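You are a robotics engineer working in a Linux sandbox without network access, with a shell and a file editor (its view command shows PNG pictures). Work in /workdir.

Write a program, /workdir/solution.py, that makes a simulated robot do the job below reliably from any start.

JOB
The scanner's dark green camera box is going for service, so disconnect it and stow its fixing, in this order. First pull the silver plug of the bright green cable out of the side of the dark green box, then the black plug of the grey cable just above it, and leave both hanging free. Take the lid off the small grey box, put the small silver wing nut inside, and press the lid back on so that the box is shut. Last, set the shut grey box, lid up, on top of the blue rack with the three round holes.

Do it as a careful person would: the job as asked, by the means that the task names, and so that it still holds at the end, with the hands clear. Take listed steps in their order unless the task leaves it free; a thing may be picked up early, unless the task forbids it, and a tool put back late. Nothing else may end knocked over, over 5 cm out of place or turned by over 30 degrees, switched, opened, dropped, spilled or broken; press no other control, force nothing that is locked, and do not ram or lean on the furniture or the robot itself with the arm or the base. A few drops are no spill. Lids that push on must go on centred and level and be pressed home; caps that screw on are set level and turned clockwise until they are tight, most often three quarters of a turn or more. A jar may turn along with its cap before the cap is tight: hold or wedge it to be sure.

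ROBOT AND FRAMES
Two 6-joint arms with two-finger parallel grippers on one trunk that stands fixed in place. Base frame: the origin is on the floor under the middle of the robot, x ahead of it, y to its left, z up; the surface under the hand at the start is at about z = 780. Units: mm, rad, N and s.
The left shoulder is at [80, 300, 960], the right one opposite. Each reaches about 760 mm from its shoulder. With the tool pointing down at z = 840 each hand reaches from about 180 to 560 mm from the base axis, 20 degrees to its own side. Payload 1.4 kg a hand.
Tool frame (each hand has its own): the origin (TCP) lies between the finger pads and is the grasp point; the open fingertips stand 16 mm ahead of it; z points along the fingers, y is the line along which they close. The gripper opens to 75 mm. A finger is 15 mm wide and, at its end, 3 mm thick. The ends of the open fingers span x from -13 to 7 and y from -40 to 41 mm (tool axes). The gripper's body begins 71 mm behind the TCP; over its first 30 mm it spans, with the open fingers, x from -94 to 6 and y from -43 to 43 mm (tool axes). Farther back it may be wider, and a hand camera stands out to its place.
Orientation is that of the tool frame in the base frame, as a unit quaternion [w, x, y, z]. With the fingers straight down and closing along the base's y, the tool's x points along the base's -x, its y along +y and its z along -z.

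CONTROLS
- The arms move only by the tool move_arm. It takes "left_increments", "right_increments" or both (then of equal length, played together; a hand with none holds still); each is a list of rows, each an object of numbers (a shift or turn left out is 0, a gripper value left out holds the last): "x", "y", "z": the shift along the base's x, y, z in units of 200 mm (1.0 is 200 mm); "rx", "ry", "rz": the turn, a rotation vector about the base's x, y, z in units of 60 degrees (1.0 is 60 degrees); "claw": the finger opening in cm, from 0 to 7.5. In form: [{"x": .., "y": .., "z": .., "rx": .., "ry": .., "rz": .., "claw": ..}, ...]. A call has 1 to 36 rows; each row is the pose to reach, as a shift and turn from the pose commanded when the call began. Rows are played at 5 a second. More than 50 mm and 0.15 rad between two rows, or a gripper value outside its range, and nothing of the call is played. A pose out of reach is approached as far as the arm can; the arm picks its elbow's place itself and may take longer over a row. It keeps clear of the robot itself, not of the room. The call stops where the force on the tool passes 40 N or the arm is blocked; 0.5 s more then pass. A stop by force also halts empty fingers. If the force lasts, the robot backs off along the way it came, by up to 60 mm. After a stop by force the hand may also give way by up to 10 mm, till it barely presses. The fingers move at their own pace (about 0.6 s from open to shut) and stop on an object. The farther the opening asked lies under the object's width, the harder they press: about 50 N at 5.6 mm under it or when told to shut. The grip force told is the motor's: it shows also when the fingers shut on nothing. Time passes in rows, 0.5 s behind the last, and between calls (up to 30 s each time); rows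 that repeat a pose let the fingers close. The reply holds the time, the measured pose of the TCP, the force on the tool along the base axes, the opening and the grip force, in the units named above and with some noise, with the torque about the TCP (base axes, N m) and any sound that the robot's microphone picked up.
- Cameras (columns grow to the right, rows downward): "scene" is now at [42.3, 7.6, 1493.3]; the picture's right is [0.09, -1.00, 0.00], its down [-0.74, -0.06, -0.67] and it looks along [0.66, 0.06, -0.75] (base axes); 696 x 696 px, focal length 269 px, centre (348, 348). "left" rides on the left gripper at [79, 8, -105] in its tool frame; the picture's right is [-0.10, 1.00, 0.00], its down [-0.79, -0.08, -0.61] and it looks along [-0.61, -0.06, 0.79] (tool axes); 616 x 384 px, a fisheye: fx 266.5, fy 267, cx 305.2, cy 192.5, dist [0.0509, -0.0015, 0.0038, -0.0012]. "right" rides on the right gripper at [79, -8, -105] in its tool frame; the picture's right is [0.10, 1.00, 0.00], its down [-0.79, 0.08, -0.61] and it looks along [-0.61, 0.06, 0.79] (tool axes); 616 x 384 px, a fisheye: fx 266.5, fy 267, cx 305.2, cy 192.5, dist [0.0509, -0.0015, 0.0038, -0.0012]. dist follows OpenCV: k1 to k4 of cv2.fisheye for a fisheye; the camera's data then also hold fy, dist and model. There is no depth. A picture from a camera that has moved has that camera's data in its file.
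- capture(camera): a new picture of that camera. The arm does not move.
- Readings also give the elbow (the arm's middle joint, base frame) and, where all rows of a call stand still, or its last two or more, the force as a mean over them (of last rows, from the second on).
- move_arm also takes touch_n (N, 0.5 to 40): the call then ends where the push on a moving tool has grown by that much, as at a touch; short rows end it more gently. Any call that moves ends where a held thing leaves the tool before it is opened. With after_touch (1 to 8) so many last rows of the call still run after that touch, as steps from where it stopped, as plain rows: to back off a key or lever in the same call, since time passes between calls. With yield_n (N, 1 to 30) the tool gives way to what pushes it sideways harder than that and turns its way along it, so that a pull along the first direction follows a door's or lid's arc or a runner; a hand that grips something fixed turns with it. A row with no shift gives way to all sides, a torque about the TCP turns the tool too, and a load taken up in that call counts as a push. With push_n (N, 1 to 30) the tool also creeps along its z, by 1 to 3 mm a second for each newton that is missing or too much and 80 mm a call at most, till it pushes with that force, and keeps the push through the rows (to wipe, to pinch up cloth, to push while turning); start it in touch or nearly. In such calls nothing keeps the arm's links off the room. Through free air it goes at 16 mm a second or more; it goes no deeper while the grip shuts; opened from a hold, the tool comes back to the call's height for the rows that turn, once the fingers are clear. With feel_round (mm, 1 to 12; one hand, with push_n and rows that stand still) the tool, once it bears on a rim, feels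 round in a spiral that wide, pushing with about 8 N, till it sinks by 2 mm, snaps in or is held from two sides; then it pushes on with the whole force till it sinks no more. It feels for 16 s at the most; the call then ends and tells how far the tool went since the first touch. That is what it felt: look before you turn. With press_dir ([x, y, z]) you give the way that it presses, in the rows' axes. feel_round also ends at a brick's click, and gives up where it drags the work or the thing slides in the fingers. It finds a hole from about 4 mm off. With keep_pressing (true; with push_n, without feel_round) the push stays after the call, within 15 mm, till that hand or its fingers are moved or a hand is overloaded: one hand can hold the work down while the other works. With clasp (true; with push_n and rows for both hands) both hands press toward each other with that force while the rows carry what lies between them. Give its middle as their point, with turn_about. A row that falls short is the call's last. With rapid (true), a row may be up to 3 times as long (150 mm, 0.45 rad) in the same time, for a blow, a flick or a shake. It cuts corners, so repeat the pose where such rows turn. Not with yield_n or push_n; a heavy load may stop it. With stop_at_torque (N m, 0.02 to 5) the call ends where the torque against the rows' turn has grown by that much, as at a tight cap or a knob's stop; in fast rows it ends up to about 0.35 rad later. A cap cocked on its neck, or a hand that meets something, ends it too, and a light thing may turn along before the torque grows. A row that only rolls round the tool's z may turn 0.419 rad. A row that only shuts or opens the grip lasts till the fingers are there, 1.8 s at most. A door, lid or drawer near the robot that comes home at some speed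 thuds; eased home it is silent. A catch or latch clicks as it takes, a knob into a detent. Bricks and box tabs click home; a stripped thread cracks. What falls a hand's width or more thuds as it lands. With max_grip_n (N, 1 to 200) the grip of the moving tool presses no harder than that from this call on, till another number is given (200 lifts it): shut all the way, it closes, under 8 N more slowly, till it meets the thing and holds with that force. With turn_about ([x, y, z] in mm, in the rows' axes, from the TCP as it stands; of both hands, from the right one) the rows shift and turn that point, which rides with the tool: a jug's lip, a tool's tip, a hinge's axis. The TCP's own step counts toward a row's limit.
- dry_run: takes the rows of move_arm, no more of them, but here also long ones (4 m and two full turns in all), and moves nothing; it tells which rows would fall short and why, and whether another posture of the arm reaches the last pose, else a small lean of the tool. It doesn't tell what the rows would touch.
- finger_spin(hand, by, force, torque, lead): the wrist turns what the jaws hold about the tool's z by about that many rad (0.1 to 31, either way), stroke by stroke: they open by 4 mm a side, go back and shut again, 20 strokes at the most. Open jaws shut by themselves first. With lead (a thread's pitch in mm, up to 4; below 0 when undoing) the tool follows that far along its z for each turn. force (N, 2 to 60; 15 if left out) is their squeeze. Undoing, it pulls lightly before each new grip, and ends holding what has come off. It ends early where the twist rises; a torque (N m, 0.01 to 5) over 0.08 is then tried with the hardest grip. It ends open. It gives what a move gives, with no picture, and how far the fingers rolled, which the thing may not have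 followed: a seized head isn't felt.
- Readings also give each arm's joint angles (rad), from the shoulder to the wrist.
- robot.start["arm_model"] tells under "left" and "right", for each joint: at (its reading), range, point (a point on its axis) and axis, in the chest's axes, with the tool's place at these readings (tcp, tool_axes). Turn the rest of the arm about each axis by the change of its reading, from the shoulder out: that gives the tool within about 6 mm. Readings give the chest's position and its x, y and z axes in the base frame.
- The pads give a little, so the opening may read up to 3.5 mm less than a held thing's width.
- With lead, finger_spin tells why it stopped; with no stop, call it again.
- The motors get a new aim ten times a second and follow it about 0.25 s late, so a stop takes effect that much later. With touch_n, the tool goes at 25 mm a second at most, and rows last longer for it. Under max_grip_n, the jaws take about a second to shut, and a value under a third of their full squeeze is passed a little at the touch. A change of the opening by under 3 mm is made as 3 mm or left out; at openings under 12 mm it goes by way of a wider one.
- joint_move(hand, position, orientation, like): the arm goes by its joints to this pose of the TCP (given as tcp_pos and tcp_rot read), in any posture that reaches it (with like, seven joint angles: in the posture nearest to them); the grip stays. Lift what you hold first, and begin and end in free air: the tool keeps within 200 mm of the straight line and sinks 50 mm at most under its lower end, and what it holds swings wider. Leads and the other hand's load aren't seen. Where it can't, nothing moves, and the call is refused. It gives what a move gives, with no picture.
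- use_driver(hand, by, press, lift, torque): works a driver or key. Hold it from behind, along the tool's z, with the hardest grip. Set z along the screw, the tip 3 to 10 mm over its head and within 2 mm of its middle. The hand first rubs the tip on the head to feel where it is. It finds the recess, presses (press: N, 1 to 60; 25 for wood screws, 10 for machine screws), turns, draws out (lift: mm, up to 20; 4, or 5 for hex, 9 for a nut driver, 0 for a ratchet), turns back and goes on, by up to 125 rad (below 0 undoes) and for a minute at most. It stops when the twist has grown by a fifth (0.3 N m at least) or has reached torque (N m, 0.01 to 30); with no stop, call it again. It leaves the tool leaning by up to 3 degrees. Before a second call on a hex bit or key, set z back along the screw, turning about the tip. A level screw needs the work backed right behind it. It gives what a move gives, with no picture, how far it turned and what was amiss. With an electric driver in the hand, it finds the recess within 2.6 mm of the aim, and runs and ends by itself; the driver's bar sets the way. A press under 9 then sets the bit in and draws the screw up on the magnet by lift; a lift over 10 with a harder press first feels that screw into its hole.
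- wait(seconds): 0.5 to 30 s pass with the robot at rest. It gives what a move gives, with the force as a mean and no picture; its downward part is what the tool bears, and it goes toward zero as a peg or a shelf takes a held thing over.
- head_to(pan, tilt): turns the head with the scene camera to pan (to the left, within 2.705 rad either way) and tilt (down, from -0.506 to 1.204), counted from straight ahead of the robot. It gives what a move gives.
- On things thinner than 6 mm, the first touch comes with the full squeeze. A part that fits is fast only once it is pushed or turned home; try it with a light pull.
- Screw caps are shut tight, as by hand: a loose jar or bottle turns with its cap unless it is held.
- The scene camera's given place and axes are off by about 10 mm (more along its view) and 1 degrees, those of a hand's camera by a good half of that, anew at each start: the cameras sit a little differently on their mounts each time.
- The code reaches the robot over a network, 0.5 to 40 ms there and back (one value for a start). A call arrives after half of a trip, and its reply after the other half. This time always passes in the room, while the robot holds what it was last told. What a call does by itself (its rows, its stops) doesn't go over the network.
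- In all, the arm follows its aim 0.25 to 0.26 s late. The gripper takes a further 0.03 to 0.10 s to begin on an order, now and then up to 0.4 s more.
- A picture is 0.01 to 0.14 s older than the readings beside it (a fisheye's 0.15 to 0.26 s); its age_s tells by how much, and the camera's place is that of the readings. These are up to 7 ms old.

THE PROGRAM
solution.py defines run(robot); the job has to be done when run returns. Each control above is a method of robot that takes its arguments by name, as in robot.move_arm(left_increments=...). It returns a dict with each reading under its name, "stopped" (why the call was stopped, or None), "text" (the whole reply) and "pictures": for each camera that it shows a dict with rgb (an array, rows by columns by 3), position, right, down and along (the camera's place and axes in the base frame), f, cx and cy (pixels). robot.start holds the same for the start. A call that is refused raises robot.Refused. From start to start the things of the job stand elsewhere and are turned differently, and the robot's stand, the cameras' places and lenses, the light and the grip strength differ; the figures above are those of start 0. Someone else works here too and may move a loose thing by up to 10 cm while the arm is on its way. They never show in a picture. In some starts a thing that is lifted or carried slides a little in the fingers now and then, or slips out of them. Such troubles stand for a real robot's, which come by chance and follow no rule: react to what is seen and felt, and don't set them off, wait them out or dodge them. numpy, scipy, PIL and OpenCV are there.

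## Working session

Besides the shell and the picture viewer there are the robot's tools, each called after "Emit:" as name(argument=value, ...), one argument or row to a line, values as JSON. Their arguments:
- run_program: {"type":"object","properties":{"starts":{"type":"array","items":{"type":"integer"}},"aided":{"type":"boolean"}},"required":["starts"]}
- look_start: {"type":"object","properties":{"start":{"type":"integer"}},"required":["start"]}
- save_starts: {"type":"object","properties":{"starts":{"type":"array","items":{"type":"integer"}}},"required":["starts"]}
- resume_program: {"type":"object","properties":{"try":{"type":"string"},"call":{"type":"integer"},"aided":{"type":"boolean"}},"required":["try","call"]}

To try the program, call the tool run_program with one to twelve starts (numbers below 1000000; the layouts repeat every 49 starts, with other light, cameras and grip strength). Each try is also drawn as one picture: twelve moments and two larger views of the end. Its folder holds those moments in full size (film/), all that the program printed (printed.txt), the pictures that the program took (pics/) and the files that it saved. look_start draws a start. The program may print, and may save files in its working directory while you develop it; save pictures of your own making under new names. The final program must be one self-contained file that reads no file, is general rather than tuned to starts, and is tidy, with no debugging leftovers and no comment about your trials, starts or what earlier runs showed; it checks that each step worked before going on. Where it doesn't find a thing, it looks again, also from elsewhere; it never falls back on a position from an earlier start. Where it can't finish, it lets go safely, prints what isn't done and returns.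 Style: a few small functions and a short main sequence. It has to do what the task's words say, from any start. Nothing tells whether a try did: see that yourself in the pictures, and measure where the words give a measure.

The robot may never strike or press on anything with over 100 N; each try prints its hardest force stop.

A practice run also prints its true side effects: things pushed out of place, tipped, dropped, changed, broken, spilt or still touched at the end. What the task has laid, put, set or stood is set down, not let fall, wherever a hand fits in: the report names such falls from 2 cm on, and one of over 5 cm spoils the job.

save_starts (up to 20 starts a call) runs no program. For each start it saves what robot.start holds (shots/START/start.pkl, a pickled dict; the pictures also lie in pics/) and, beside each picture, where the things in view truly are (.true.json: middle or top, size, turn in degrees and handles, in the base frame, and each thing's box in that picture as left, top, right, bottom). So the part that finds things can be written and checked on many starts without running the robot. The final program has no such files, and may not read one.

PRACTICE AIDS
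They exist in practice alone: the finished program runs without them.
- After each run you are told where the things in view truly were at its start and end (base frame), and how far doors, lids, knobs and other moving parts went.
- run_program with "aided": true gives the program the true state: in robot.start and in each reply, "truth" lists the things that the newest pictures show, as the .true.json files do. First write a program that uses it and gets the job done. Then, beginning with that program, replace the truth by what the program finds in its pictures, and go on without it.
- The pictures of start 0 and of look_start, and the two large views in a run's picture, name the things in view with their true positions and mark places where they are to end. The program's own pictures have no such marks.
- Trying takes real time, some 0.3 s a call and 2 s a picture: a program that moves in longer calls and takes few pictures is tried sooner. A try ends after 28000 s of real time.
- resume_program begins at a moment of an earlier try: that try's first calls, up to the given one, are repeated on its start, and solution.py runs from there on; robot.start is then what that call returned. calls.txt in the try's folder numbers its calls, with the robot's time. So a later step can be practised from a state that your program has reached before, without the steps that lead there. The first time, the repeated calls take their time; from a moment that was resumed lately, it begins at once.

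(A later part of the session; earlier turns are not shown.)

View /workdir/dev/verify.png

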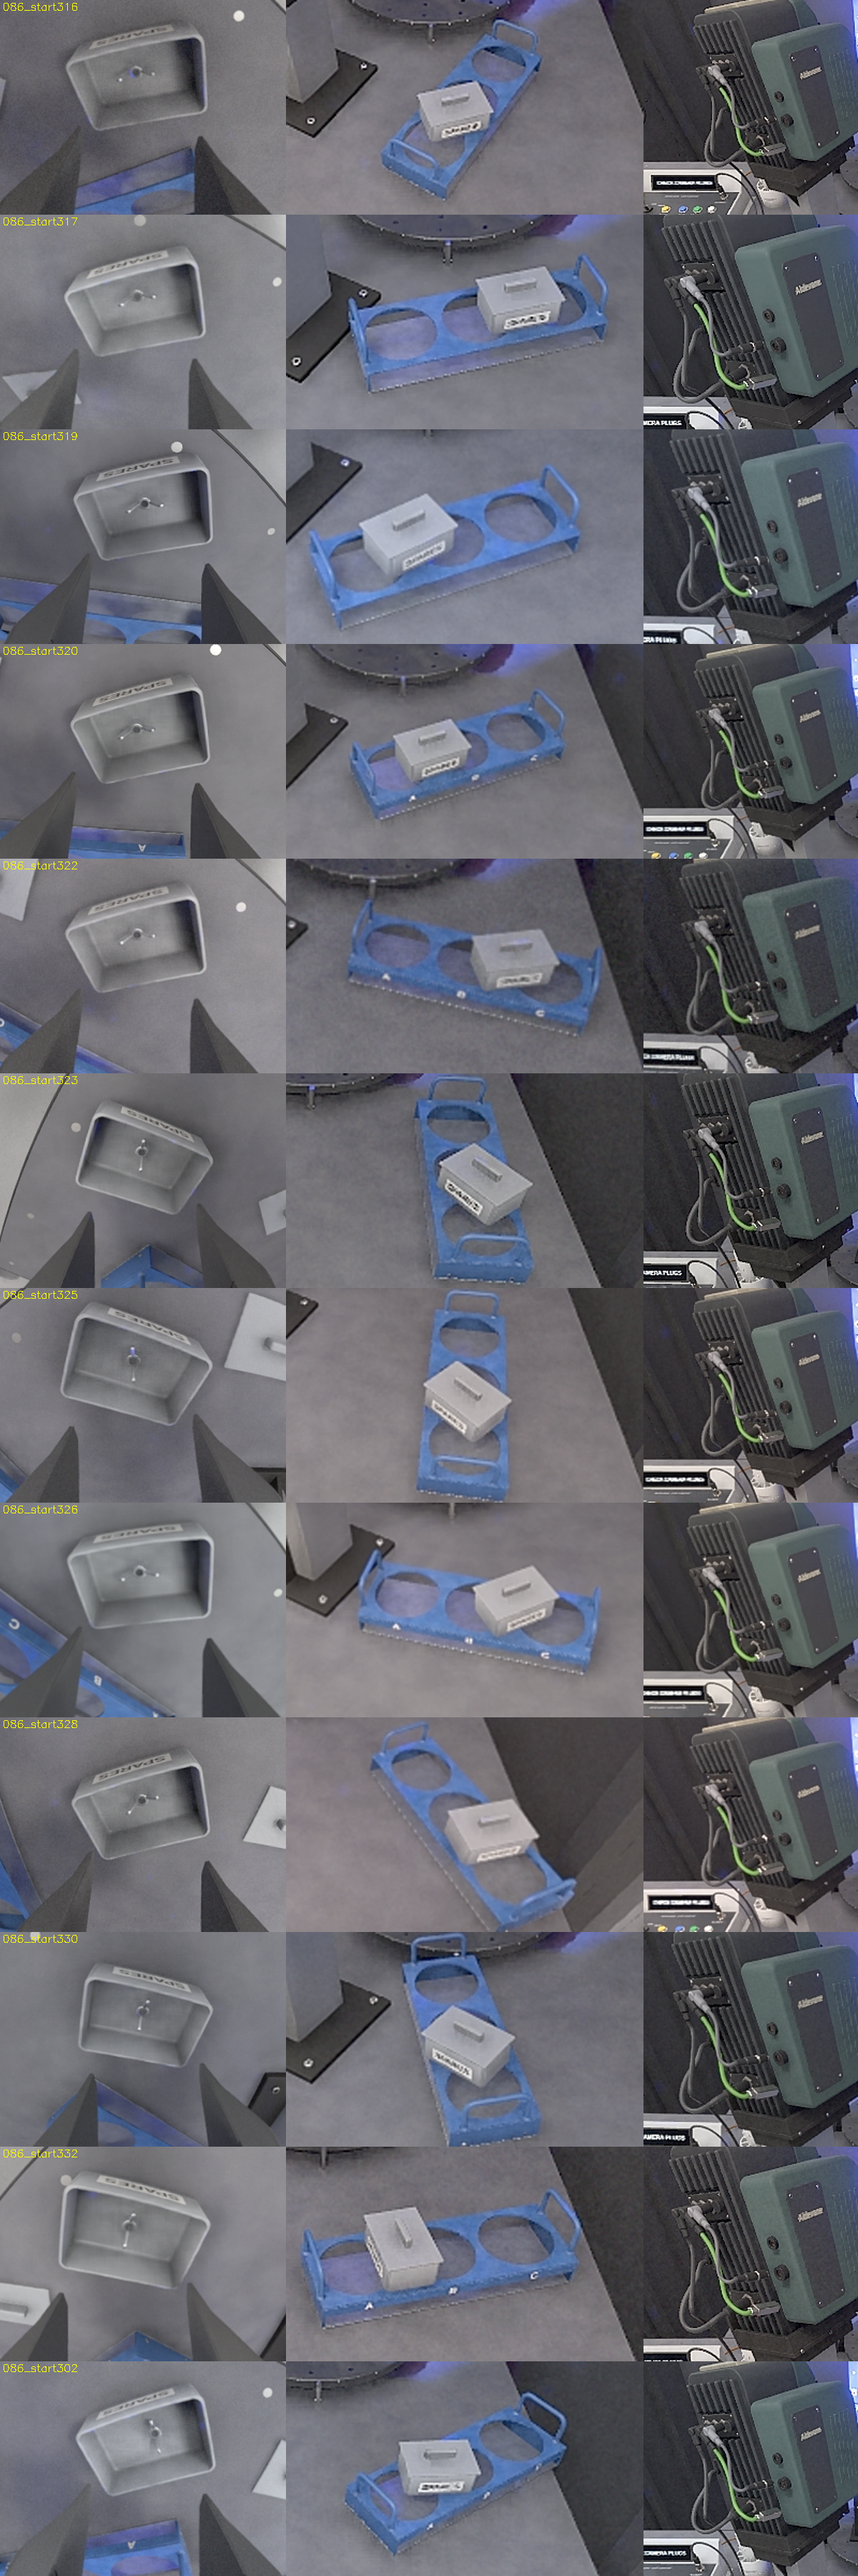

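View /workdir/dev/retry2.png

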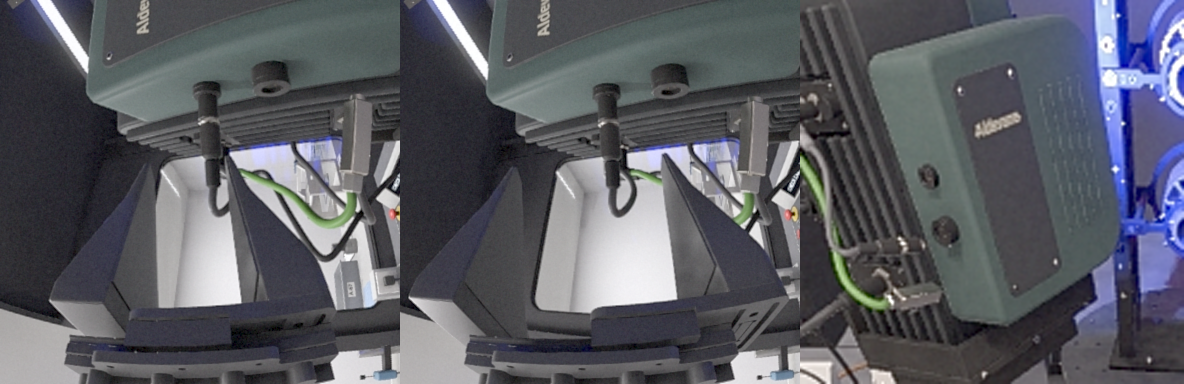

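Emit:
run_program(
  starts=[383,385,387,389,391,348,4242,31337,271828,555555,700123,901234],
)

```text
start 383: the program ran to its end; ended at 375 s after 271 calls; force stops 0; side effects: none; picture: runs/087_start383/film.png
truly, at the start (base frame, mm): data plug middle [600.0, 276.0, 1226.0], turned -120.0 degrees; trigger plug middle [609.0, 281.0, 1268.0], turned -120.0 degrees; parts box middle [475.0, 0.0, 802.0], turned -90.0 degrees; wing nut middle [385.0, 120.0, 790.0], turned -140.0 degrees; blue component rack middle [747.0, -161.0, 830.0], turned 78.0 degrees; parts box lid middle [475.0, 450.0, 835.0], turned -90.0 degrees; parts box middle [475.0, 450.0, 802.0], turned -90.0 degrees; parts box lid middle [475.0, 0.0, 835.0], turned -90.0 degrees; black scanner lead middle [712.0, 497.0, 937.0]; black link cable middle [657.0, 439.0, 1161.0]; green data cable middle [604.0, 341.0, 1241.0]; camera box data socket middle [629.0, 259.0, 1226.0], slid to -0.0 (shut 0.0, open 0.0); spray can button middle [605.0, 665.0, 927.0], slid to -0.0 (shut 0.0, open 4.0); matting spray can middle [605.0, 665.0, 848.0], turned -90.0 degrees; grey trigger cable middle [604.0, 332.0, 1270.0]
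truly, at the end (base frame, mm): data plug middle [602.0, 295.0, 1178.0], turned -129.0 degrees; trigger plug middle [604.0, 297.0, 1233.0], turned -127.0 degrees; parts box middle [740.0, -218.0, 848.0], turned -81.0 degrees; blue component rack middle [747.0, -161.0, 830.0], turned 78.0 degrees; gauge block middle [370.0, 820.0, 794.0], turned -85.0 degrees
truly, parts that move: camera box data socket slides from 0 (shut) to 0 (open) mm: -0 at the start, -0 to -0 on the way, 0 at the end; spray can button slides from 0 (shut) to 4 (open) mm: -0 at the start, -0 to -0 on the way, -0 at the end; camera box trigger socket slides from 0 (shut) to 0 (open) mm: 0 at the start, 0 to 0 on the way, 0 at the end
The job is done.

start 385: the program ran to its end; ended at 371 s after 257 calls; force stops 0; side effects: none; picture: runs/087_start385/film.png
truly, at the start (base frame, mm): data plug middle [700.0, 176.0, 1226.0], turned -120.0 degrees; trigger plug middle [709.0, 181.0, 1268.0], turned -120.0 degrees; parts box middle [510.0, 23.0, 802.0], turned -90.0 degrees; wing nut middle [484.0, 162.0, 790.0], turned -180.0 degrees; blue component rack middle [762.0, -160.0, 830.0], turned -148.0 degrees; parts box lid middle [510.0, 473.0, 835.0], turned -90.0 degrees; parts box middle [510.0, 473.0, 802.0], turned -90.0 degrees; parts box lid middle [510.0, 23.0, 835.0], turned -90.0 degrees; spray can button middle [705.0, 565.0, 927.0], slid to -0.0 (shut 0.0, open 4.0); matting spray can middle [705.0, 565.0, 848.0], turned -90.0 degrees; black scanner lead middle [812.0, 397.0, 937.0]; gauge block middle [470.0, 720.0, 794.0], turned -85.0 degrees
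truly, at the end (base frame, mm): data plug middle [703.0, 195.0, 1178.0], turned -129.0 degrees; trigger plug middle [705.0, 202.0, 1224.0], turned -133.0 degrees; parts box middle [709.0, -187.0, 848.0], turned -108.0 degrees; wing nut middle [708.0, -198.0, 840.0], turned 73.0 degrees; blue component rack middle [762.0, -160.0, 830.0], turned -148.0 degrees
truly, parts that move: spray can button slides from 0 (shut) to 4 (open) mm: -0 at the start, -0 to -0 on the way, -0 at the end; camera box data socket slides from 0 (shut) to 0 (open) mm: -0 at the start, -0 to -0 on the way, 0 at the end; camera box trigger socket slides from 0 (shut) to 0 (open) mm: 0 at the start, 0 to 0 on the way, 0 at the end
The job is done.

start 387: the program ran to its end; ended at 398 s after 263 calls; force stops 0; side effects: none; picture: runs/087_start387/film.png
truly, at the start (base frame, mm): data plug middle [650.0, 226.0, 1226.0], turned -120.0 degrees; trigger plug middle [659.0, 231.0, 1268.0], turned -120.0 degrees; parts box middle [460.0, 53.0, 802.0], turned -90.0 degrees; wing nut middle [437.0, 212.0, 790.0], turned 53.0 degrees; blue component rack middle [659.0, -104.0, 830.0], turned -65.0 degrees; parts box lid middle [460.0, 503.0, 835.0], turned -90.0 degrees; parts box middle [460.0, 503.0, 802.0], turned -90.0 degrees; parts box lid middle [460.0, 53.0, 835.0], turned -90.0 degrees; black scanner lead middle [762.0, 447.0, 937.0]; matting spray can middle [655.0, 615.0, 848.0], turned -90.0 degrees; spray can button middle [655.0, 615.0, 927.0], slid to -0.0 (shut 0.0, open 4.0); black link cable middle [707.0, 389.0, 1161.0]; green data cable middle [654.0, 291.0, 1241.0]
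truly, at the end (base frame, mm): data plug middle [653.0, 245.0, 1178.0], turned -129.0 degrees; trigger plug middle [657.0, 254.0, 1228.0], turned -126.0 degrees; parts box middle [637.0, -48.0, 848.0], turned -65.0 degrees; wing nut middle [635.0, -56.0, 840.0], turned -51.0 degrees; blue component rack middle [659.0, -104.0, 830.0], turned -65.0 degrees; parts box lid middle [460.0, 503.0, 835.0], turned -90.0 degrees; gauge block middle [420.0, 770.0, 794.0], turned -85.0 degrees; parts box middle [460.0, 503.0, 802.0], turned -90.0 degrees
truly, parts that move: spray can button slides from 0 (shut) to 4 (open) mm: -0 at the start, -0 to -0 on the way, -0 at the end; camera box data socket slides from 0 (shut) to 0 (open) mm: -0 at the start, -0 to -0 on the way, 0 at the end; camera box trigger socket slides from 0 (shut) to 0 (open) mm: 0 at the start, 0 to 0 on the way, 0 at the end
The job is done.

start 389: the program ran to its end; ended at 369 s after 268 calls; force stops 0; side effects: none; picture: runs/087_start389/film.png
truly, at the start (base frame, mm): data plug middle [650.0, 226.0, 1226.0], turned -120.0 degrees; trigger plug middle [659.0, 231.0, 1268.0], turned -120.0 degrees; parts box middle [408.0, -50.0, 802.0], turned -90.0 degrees; wing nut middle [489.0, 89.0, 790.0], turned 130.0 degrees; blue component rack middle [737.0, -146.0, 830.0], turned -18.0 degrees; parts box lid middle [408.0, 400.0, 835.0], turned -90.0 degrees; parts box middle [408.0, 400.0, 802.0], turned -90.0 degrees; parts box lid middle [408.0, -50.0, 835.0], turned -90.0 degrees; black scanner lead middle [762.0, 447.0, 937.0]; spray can button middle [655.0, 615.0, 927.0], slid to -0.0 (shut 0.0, open 4.0); matting spray can middle [655.0, 615.0, 848.0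], turned -90.0 degrees; black link cable middle [707.0, 389.0, 1161.0]; green data cable middle [654.0, 291.0, 1241.0]
truly, at the end (base frame, mm): data plug middle [653.0, 245.0, 1178.0], turned -128.0 degrees; trigger plug middle [656.0, 249.0, 1230.0], turned -126.0 degrees; parts box middle [686.0, -122.0, 848.0], turned -58.0 degrees; blue component rack middle [737.0, -146.0, 830.0], turned -18.0 degrees; parts box lid middle [408.0, 400.0, 835.0], turned -90.0 degrees; parts box middle [408.0, 400.0, 802.0], turned -90.0 degrees; gauge block middle [420.0, 770.0, 794.0], turned -85.0 degrees
truly, parts that move: spray can button slides from 0 (shut) to 4 (open) mm: -0 at the start, -0 to -0 on the way, -0 at the end; camera box data socket slides from 0 (shut) to 0 (open) mm: -0 at the start, -0 to -0 on the way, 0 at the end; camera box trigger socket slides from 0 (shut) to 0 (open) mm: 0 at the start, 0 to 0 on the way, 0 at the end
The job is done.

start 391: the program ran to its end; ended at 350 s after 242 calls; force stops 0; side effects: none; picture: runs/087_start391/film.png
truly, at the start (base frame, mm): data plug middle [600.0, 176.0, 1226.0], turned -120.0 degrees; trigger plug middle [609.0, 181.0, 1268.0], turned -120.0 degrees; parts box middle [453.0, -100.0, 802.0], turned -90.0 degrees; wing nut middle [411.0, -2.0, 790.0], turned -27.0 degrees; blue component rack middle [731.0, -182.0, 830.0], turned 153.0 degrees; parts box lid middle [453.0, 350.0, 835.0], turned -90.0 degrees; parts box middle [453.0, 350.0, 802.0], turned -90.0 degrees; parts box lid middle [453.0, -100.0, 835.0], turned -90.0 degrees; black scanner lead middle [712.0, 397.0, 937.0]; matting spray can middle [605.0, 565.0, 848.0], turned -90.0 degrees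; spray can button middle [605.0, 565.0, 927.0], slid to -0.0 (shut 0.0, open 4.0); black link cable middle [657.0, 339.0, 1161.0]; green data cable middle [604.0, 241.0, 1241.0]; camera box data socket middle [629.0, 159.0, 1226.0], slid to -0.0 (shut 0.0, open 0.0); grey trigger cable middle [604.0, 232.0, 1270.0]; dusting brush middle [620.0, 665.0, 788.0], turned -2.0 degrees
truly, at the end (base frame, mm): data plug middle [603.0, 195.0, 1178.0], turned -128.0 degrees; trigger plug middle [606.0, 200.0, 1230.0], turned -127.0 degrees; parts box middle [676.0, -164.0, 848.0], turned -67.0 degrees; blue component rack middle [731.0, -182.0, 830.0], turned 153.0 degrees; gauge block middle [370.0, 720.0, 794.0], turned -85.0 degrees; gauge block middle [370.0, 785.0, 791.0], turned -89.0 degrees; gauge block tray middle [370.0, 785.0, 784.0], turned -90.0 degrees
truly, parts that move: spray can button slides from 0 (shut) to 4 (open) mm: -0 at the start, -0 to -0 on the way, -0 at the end; camera box data socket slides from 0 (shut) to 0 (open) mm: -0 at the start, -0 to -0 on the way, 0 at the end; camera box trigger socket slides from 0 (shut) to 0 (open) mm: 0 at the start, 0 to 0 on the way, 0 at the end
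The job is done.

start 348: the program ran to its end; ended at 387 s after 283 calls; force stops 0; side effects: none; picture: runs/087_start348/film.png
truly, at the start (base frame, mm): data plug middle [700.0, 276.0, 1226.0], turned -120.0 degrees; trigger plug middle [709.0, 281.0, 1268.0], turned -120.0 degrees; parts box middle [550.0, 0.0, 802.0], turned -90.0 degrees; wing nut middle [631.0, 70.0, 790.0], turned -169.0 degrees; blue component rack middle [831.0, -197.0, 830.0], turned 125.0 degrees; parts box lid middle [550.0, 450.0, 835.0], turned -90.0 degrees; parts box middle [550.0, 450.0, 802.0], turned -90.0 degrees; parts box lid middle [550.0, 0.0, 835.0], turned -90.0 degrees
truly, at the end (base frame, mm): data plug middle [703.0, 295.0, 1178.0], turned -129.0 degrees; trigger plug middle [704.0, 304.0, 1224.0], turned -133.0 degrees; parts box middle [770.0, -162.0, 848.0], turned -76.0 degrees; wing nut middle [772.0, -164.0, 840.0], turned 103.0 degrees; blue component rack middle [831.0, -197.0, 830.0], turned 124.0 degrees
truly, parts that move: camera box data socket slides from 0 (shut) to 0 (open) mm: -0 at the start, -0 to -0 on the way, 0 at the end; camera box trigger socket slides from 0 (shut) to 0 (open) mm: 0 at the start, 0 to 0 on the way, 0 at the end
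The job is done.

start 4242: the program ran to its end; ended at 445 s after 326 calls; force stops 0; side effects: none; picture: runs/087_start4242/film.png
truly, at the start (base frame, mm): data plug middle [650.0, 276.0, 1226.0], turned -120.0 degrees; trigger plug middle [659.0, 281.0, 1268.0], turned -120.0 degrees; parts box middle [488.0, 0.0, 802.0], turned -90.0 degrees; wing nut middle [519.0, 135.0, 790.0], turned -16.0 degrees; blue component rack middle [733.0, -139.0, 830.0], turned -106.0 degrees; parts box lid middle [488.0, 450.0, 835.0], turned -90.0 degrees; parts box middle [488.0, 450.0, 802.0], turned -90.0 degrees; parts box lid middle [488.0, 0.0, 835.0], turned -90.0 degrees; black scanner lead middle [762.0, 497.0, 937.0]; black link cable middle [707.0, 439.0, 1161.0]; green data cable middle [654.0, 341.0, 1241.0]; camera box data socket middle [679.0, 259.0, 1226.0], slid to -0.0 (shut 0.0, open 0.0)
truly, at the end (base frame, mm): data plug middle [653.0, 295.0, 1178.0], turned -128.0 degrees; trigger plug middle [655.0, 299.0, 1232.0], turned -126.0 degrees; parts box middle [729.0, -198.0, 848.0], turned -79.0 degrees; wing nut middle [734.0, -202.0, 840.0], turned -78.0 degrees; blue component rack middle [733.0, -139.0, 830.0], turned -105.0 degrees
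truly, parts that move: camera box data socket slides from 0 (shut) to 0 (open) mm: -0 at the start, -0 to -0 on the way, 0 at the end; camera box trigger socket slides from 0 (shut) to 0 (open) mm: 0 at the start, 0 to 0 on the way, 0 at the end
The job is done.

start 31337: the program ran to its end; ended at 422 s after 293 calls; force stops 0; side effects: none; picture: runs/087_start31337/film.png
truly, at the start (base frame, mm): data plug middle [650.0, 226.0, 1226.0], turned -120.0 degrees; trigger plug middle [659.0, 231.0, 1268.0], turned -120.0 degrees; parts box middle [460.0, 55.0, 802.0], turned -90.0 degrees; wing nut middle [494.0, 146.0, 790.0], turned 166.0 degrees; blue component rack middle [732.0, -121.0, 830.0], turned -67.0 degrees; parts box lid middle [460.0, 505.0, 835.0], turned -90.0 degrees; parts box middle [460.0, 505.0, 802.0], turned -90.0 degrees; parts box lid middle [460.0, 55.0, 835.0], turned -90.0 degrees; black scanner lead middle [762.0, 447.0, 937.0]; spray can button middle [655.0, 615.0, 927.0], slid to -0.0 (shut 0.0, open 4.0); matting spray can middle [655.0, 615.0, 848.0], turned -90.0 degrees; black link cable middle [707.0, 389.0, 1161.0]; green data cable middle [654.0, 291.0, 1241.0]; camera box data socket middle [679.0, 209.0, 1226.0], slid to -0.0 (shut 0.0, open 0.0)
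truly, at the end (base frame, mm): data plug middle [653.0, 245.0, 1178.0], turned -128.0 degrees; trigger plug middle [656.0, 252.0, 1231.0], turned -126.0 degrees; parts box middle [709.0, -63.0, 848.0], turned -157.0 degrees; blue component rack middle [732.0, -121.0, 830.0], turned -67.0 degrees; parts box lid middle [460.0, 505.0, 835.0], turned -90.0 degrees; gauge block middle [420.0, 770.0, 794.0], turned -85.0 degrees; parts box middle [460.0, 505.0, 802.0], turned -90.0 degrees
truly, parts that move: spray can button slides from 0 (shut) to 4 (open) mm: -0 at the start, -0 to -0 on the way, -0 at the end; camera box data socket slides from 0 (shut) to 0 (open) mm: -0 at the start, -0 to -0 on the way, 0 at the end; camera box trigger socket slides from 0 (shut) to 0 (open) mm: 0 at the start, 0 to 0 on the way, 0 at the end; calibrate key slides from 0 (shut) to 3 (open) mm: -0 at the start, -0 to -0 on the way, -0 at the end; fourth neck clamp screw turns from 0 (shut) to 720 (open) degrees: 0 at the start, 0 to 0 on the way, 0 at the end
Could not put the wing nut in the box: the wing nut is not where it was seen
The job is done.

start 271828: the program ran to its end; ended at 416 s after 301 calls; force stops 0; side effects: none; picture: runs/087_start271828/film.png
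truly, at the start (base frame, mm): data plug middle [700.0, 226.0, 1226.0], turned -120.0 degrees; trigger plug middle [709.0, 231.0, 1268.0], turned -120.0 degrees; parts box middle [476.0, -50.0, 802.0], turned -90.0 degrees; wing nut middle [472.0, 77.0, 790.0], turned 3.0 degrees; blue component rack middle [689.0, -47.0, 830.0], turned 113.0 degrees; parts box lid middle [476.0, 400.0, 835.0], turned -90.0 degrees; parts box middle [476.0, 400.0, 802.0], turned -90.0 degrees; parts box lid middle [476.0, -50.0, 835.0], turned -90.0 degrees; black scanner lead middle [812.0, 447.0, 937.0]; spray can button middle [705.0, 615.0, 927.0], slid to -0.0 (shut 0.0, open 4.0); matting spray can middle [705.0, 615.0, 848.0], turned -90.0 degrees
truly, at the end (base frame, mm): data plug middle [702.0, 245.0, 1178.0], turned -129.0 degrees; trigger plug middle [705.0, 252.0, 1226.0], turned -130.0 degrees; parts box middle [671.0, 8.0, 848.0], turned -56.0 degrees; wing nut middle [673.0, 7.0, 840.0], turned -40.0 degrees; blue component rack middle [689.0, -47.0, 830.0], turned 113.0 degrees
truly, parts that move: spray can button slides from 0 (shut) to 4 (open) mm: -0 at the start, -0 to -0 on the way, -0 at the end; camera box data socket slides from 0 (shut) to 0 (open) mm: -0 at the start, -0 to -0 on the way, 0 at the end; camera box trigger socket slides from 0 (shut) to 0 (open) mm: 0 at the start, 0 to 0 on the way, -0 at the end
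Could not put the wing nut in the box: the wing nut is not where it was seen
The job is done.

start 555555: the program ran to its end; ended at 374 s after 254 calls; force stops 0; side effects: none; picture: runs/087_start555555/film.png
truly, at the start (base frame, mm): data plug middle [700.0, 176.0, 1226.0], turned -120.0 degrees; trigger plug middle [709.0, 181.0, 1268.0], turned -120.0 degrees; parts box middle [510.0, 23.0, 802.0], turned -90.0 degrees; wing nut middle [484.0, 162.0, 790.0], turned -180.0 degrees; blue component rack middle [762.0, -160.0, 830.0], turned -148.0 degrees; parts box lid middle [510.0, 473.0, 835.0], turned -90.0 degrees; parts box middle [510.0, 473.0, 802.0], turned -90.0 degrees; parts box lid middle [510.0, 23.0, 835.0], turned -90.0 degrees; spray can button middle [705.0, 565.0, 927.0], slid to -0.0 (shut 0.0, open 4.0); matting spray can middle [705.0, 565.0, 848.0], turned -90.0 degrees; black scanner lead middle [812.0, 397.0, 937.0]; gauge block middle [470.0, 720.0, 794.0], turned -85.0 degrees
truly, at the end (base frame, mm): data plug middle [702.0, 195.0, 1178.0], turned -129.0 degrees; trigger plug middle [704.0, 203.0, 1228.0], turned -129.0 degrees; parts box middle [705.0, -179.0, 848.0], turned -99.0 degrees; wing nut middle [707.0, -187.0, 840.0], turned 81.0 degrees; blue component rack middle [762.0, -160.0, 830.0], turned -148.0 degrees
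truly, parts that move: spray can button slides from 0 (shut) to 4 (open) mm: -0 at the start, -0 to -0 on the way, -0 at the end; camera box data socket slides from 0 (shut) to 0 (open) mm: -0 at the start, -0 to -0 on the way, 0 at the end; camera box trigger socket slides from 0 (shut) to 0 (open) mm: 0 at the start, 0 to 0 on the way, 0 at the end
The job is done.

start 700123: the program ran to its end; ended at 370 s after 268 calls; force stops 0; side effects: none; picture: runs/087_start700123/film.png
truly, at the start (base frame, mm): data plug middle [650.0, 276.0, 1226.0], turned -120.0 degrees; trigger plug middle [659.0, 281.0, 1268.0], turned -120.0 degrees; parts box middle [460.0, 81.0, 802.0], turned -90.0 degrees; wing nut middle [558.0, 258.0, 790.0], turned -45.0 degrees; blue component rack middle [743.0, -9.0, 830.0], turned 135.0 degrees; parts box lid middle [460.0, 81.0, 835.0], turned -90.0 degrees; parts box lid middle [460.0, 531.0, 835.0], turned -90.0 degrees; parts box middle [460.0, 531.0, 802.0], turned -90.0 degrees; black scanner lead middle [762.0, 497.0, 937.0]; black link cable middle [707.0, 439.0, 1161.0]; green data cable middle [654.0, 341.0, 1241.0]; camera box data socket middle [679.0, 259.0, 1226.0], slid to -0.0 (shut 0.0, open 0.0); spray can button middle [655.0, 665.0, 927.0], slid to -0.0 (shut 0.0, open 4.0)
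truly, at the end (base frame, mm): data plug middle [652.0, 295.0, 1178.0], turned -129.0 degrees; trigger plug middle [654.0, 301.0, 1232.0], turned -127.0 degrees; parts box middle [690.0, 26.0, 848.0], turned -154.0 degrees; blue component rack middle [743.0, -9.0, 830.0], turned 135.0 degrees; parts box lid middle [460.0, 531.0, 835.0], turned -90.0 degrees
truly, parts that move: camera box data socket slides from 0 (shut) to 0 (open) mm: -0 at the start, -0 to -0 on the way, 0 at the end; spray can button slides from 0 (shut) to 4 (open) mm: -0 at the start, -0 to -0 on the way, -0 at the end; camera box trigger socket slides from 0 (shut) to 0 (open) mm: 0 at the start, 0 to 0 on the way, 0 at the end
The job is done.

start 901234: the program ran to its end; ended at 368 s after 259 calls; force stops 0; side effects: none; picture: runs/087_start901234/film.png
truly, at the start (base frame, mm): data plug middle [650.0, 226.0, 1226.0], turned -120.0 degrees; trigger plug middle [659.0, 231.0, 1268.0], turned -120.0 degrees; parts box middle [460.0, 55.0, 802.0], turned -90.0 degrees; wing nut middle [494.0, 146.0, 790.0], turned 166.0 degrees; blue component rack middle [732.0, -121.0, 830.0], turned -67.0 degrees; parts box lid middle [460.0, 505.0, 835.0], turned -90.0 degrees; parts box middle [460.0, 505.0, 802.0], turned -90.0 degrees; parts box lid middle [460.0, 55.0, 835.0], turned -90.0 degrees; black scanner lead middle [762.0, 447.0, 937.0]; spray can button middle [655.0, 615.0, 927.0], slid to -0.0 (shut 0.0, open 4.0); matting spray can middle [655.0, 615.0, 848.0], turned -90.0 degrees; black link cable middle [707.0, 389.0, 1161.0]; green data cable middle [654.0, 291.0, 1241.0]; camera box data socket middle [679.0, 209.0, 1226.0], slid to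 -0.0 (shut 0.0, open 0.0)
truly, at the end (base frame, mm): data plug middle [653.0, 245.0, 1178.0], turned -128.0 degrees; trigger plug middle [656.0, 249.0, 1231.0], turned -126.0 degrees; parts box middle [698.0, -67.0, 848.0], turned -68.0 degrees; wing nut middle [703.0, -73.0, 840.0], turned 111.0 degrees; blue component rack middle [732.0, -121.0, 830.0], turned -67.0 degrees; parts box lid middle [460.0, 505.0, 835.0], turned -90.0 degrees; gauge block middle [420.0, 770.0, 794.0], turned -85.0 degrees; parts box middle [460.0, 505.0, 802.0], turned -90.0 degrees
truly, parts that move: spray can button slides from 0 (shut) to 4 (open) mm: -0 at the start, -0 to -0 on the way, -0 at the end; camera box data socket slides from 0 (shut) to 0 (open) mm: -0 at the start, -0 to -0 on the way, 0 at the end; camera box trigger socket slides from 0 (shut) to 0 (open) mm: 0 at the start, 0 to 0 on the way, 0 at the end
The job is done.
```

```bash
cd /workdir && python dev/verify.py $(for s in 383 385 387 389 391 348 4242 31337 271828 555555 700123 901234; do echo 087_start$s; done); python - <<'E'
import glob, os
from PIL import Image
im=Image.open('dev/verify.png'); im.resize((660,1980),Image.LANCZOS).save('dev/verify.png')
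print(' '.join(os.path.basename(f)[:5] for f in sorted(glob.glob('runs/087_start4242/pics/*.png'))))
E
cmp solution.py dev/solution_v10_clean.py && cmp solution.py runs/087_start4242/solution.py && echo same
```

```text
000_l 000_r 000_s 008_l 013_l 028_l 034_l 059_s 067_r 072_r 080_r 102_l 125_r 143_s 151_l 157_l 162_l 190_s 198_r 203_s 210_r 214_r 225_r 246_r 264_r 284_r 302_r 321_s 329_r 336_r 339_r 350_s 368_s
same
```

View /workdir/dev/verify.png

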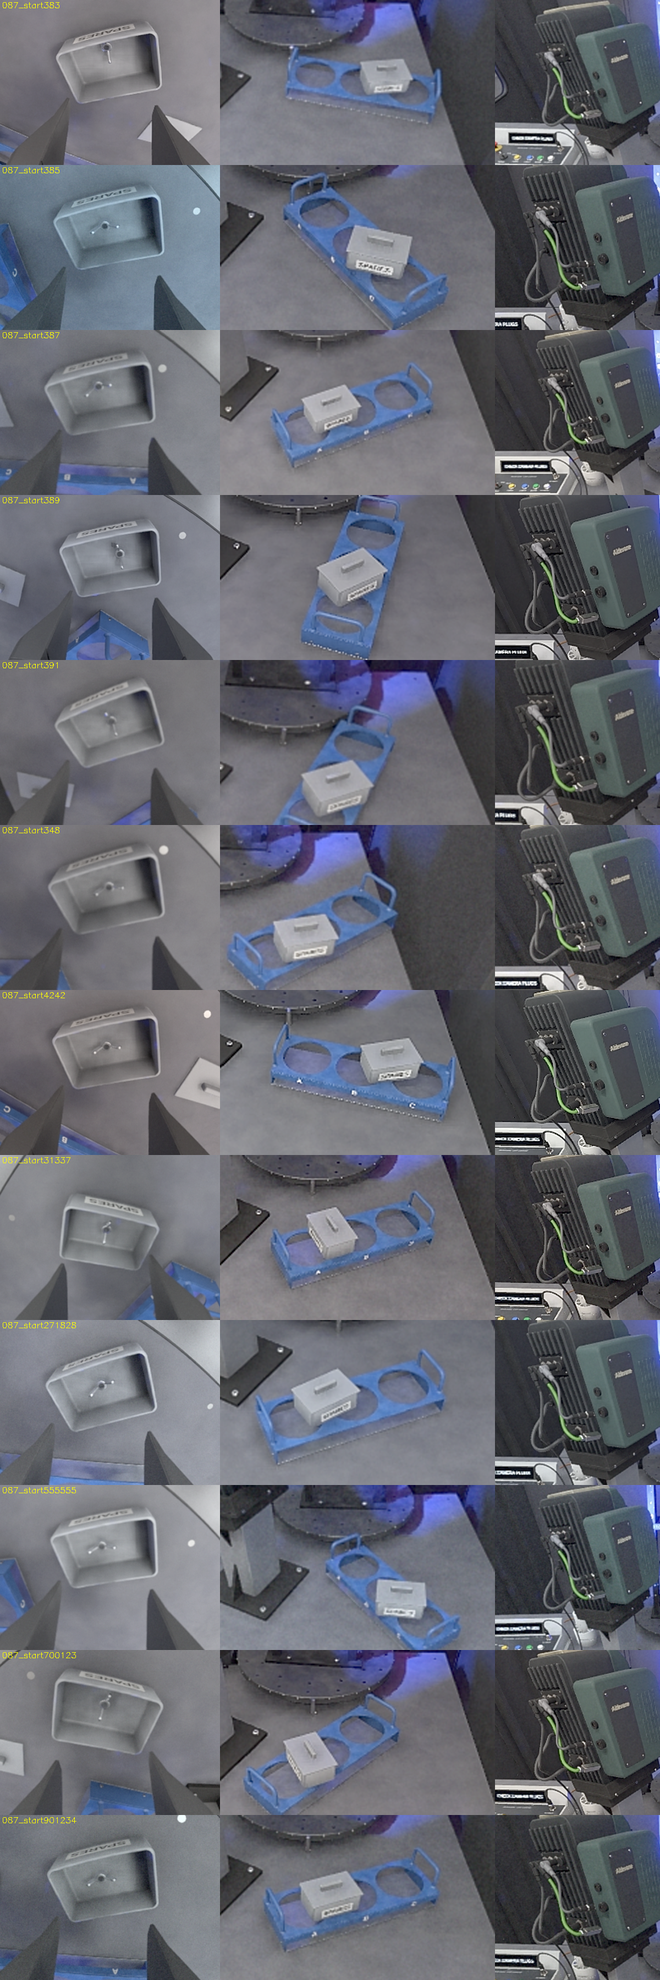

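```bash
cd /workdir && python - <<'E'
import numpy as np, cv2
from PIL import Image
def g(n):
    im=np.ascontiguousarray((255*(np.array(Image.open(f'runs/087_start4242/pics/{n}_right.png').convert('RGB'))/255)**.65).astype(np.uint8)[0:240,120:500]); cv2.putText(im,str(n),(3,14),0,.5,(255,255,0),1); return im
Image.fromarray(np.vstack([np.hstack([g(n) for n in r]) for r in ((225,246,264),(284,302,339))])).save('dev/retry2.png')
E
```

```text
(no output)
```

View /workdir/dev/retry2.png

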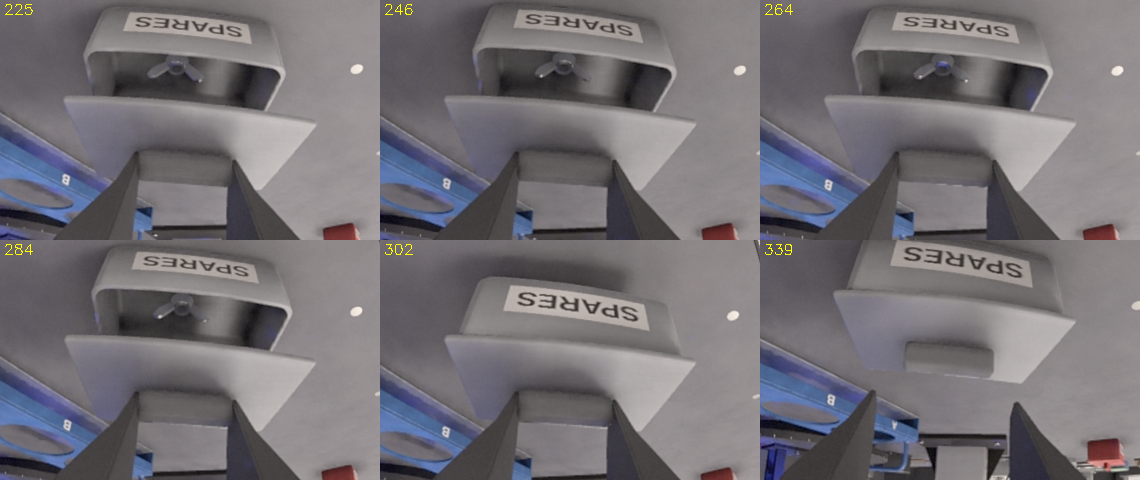

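```bash
cd /workdir && python - <<'E'
import glob, collections
c=collections.Counter()
for d in sorted(glob.glob('runs/08[67]_start*')):
    fs=sorted(glob.glob(d+'/pics/*.png')); sc=[i for i,f in enumerate(fs) if f.endswith('scene.png')]
    k=max(i for i in range(len(sc)-1) if sc[i+1]==sc[i]+2)
    c[sc[k+2]-sc[k+1]-4]+=1
print('presses',c)
E
cat runs/08[67]_start*/printed.txt | sort | uniq -c; cat runs/08[012]_start*/printed.txt | grep -c "job is done"; grep -l "left the tool" runs/08[012]_start*/printed.txt
```

```text
presses Counter({1: 21, 2: 2, 4: 1})
      1 Could not pull the black plug: the plug did not come out
      4 Could not put the wing nut in the box: the wing nut is not where it was seen
     24 The job is done.
35
runs/080_start141/printed.txt
runs/082_start250/printed.txt
runs/082_start253/printed.txt
```

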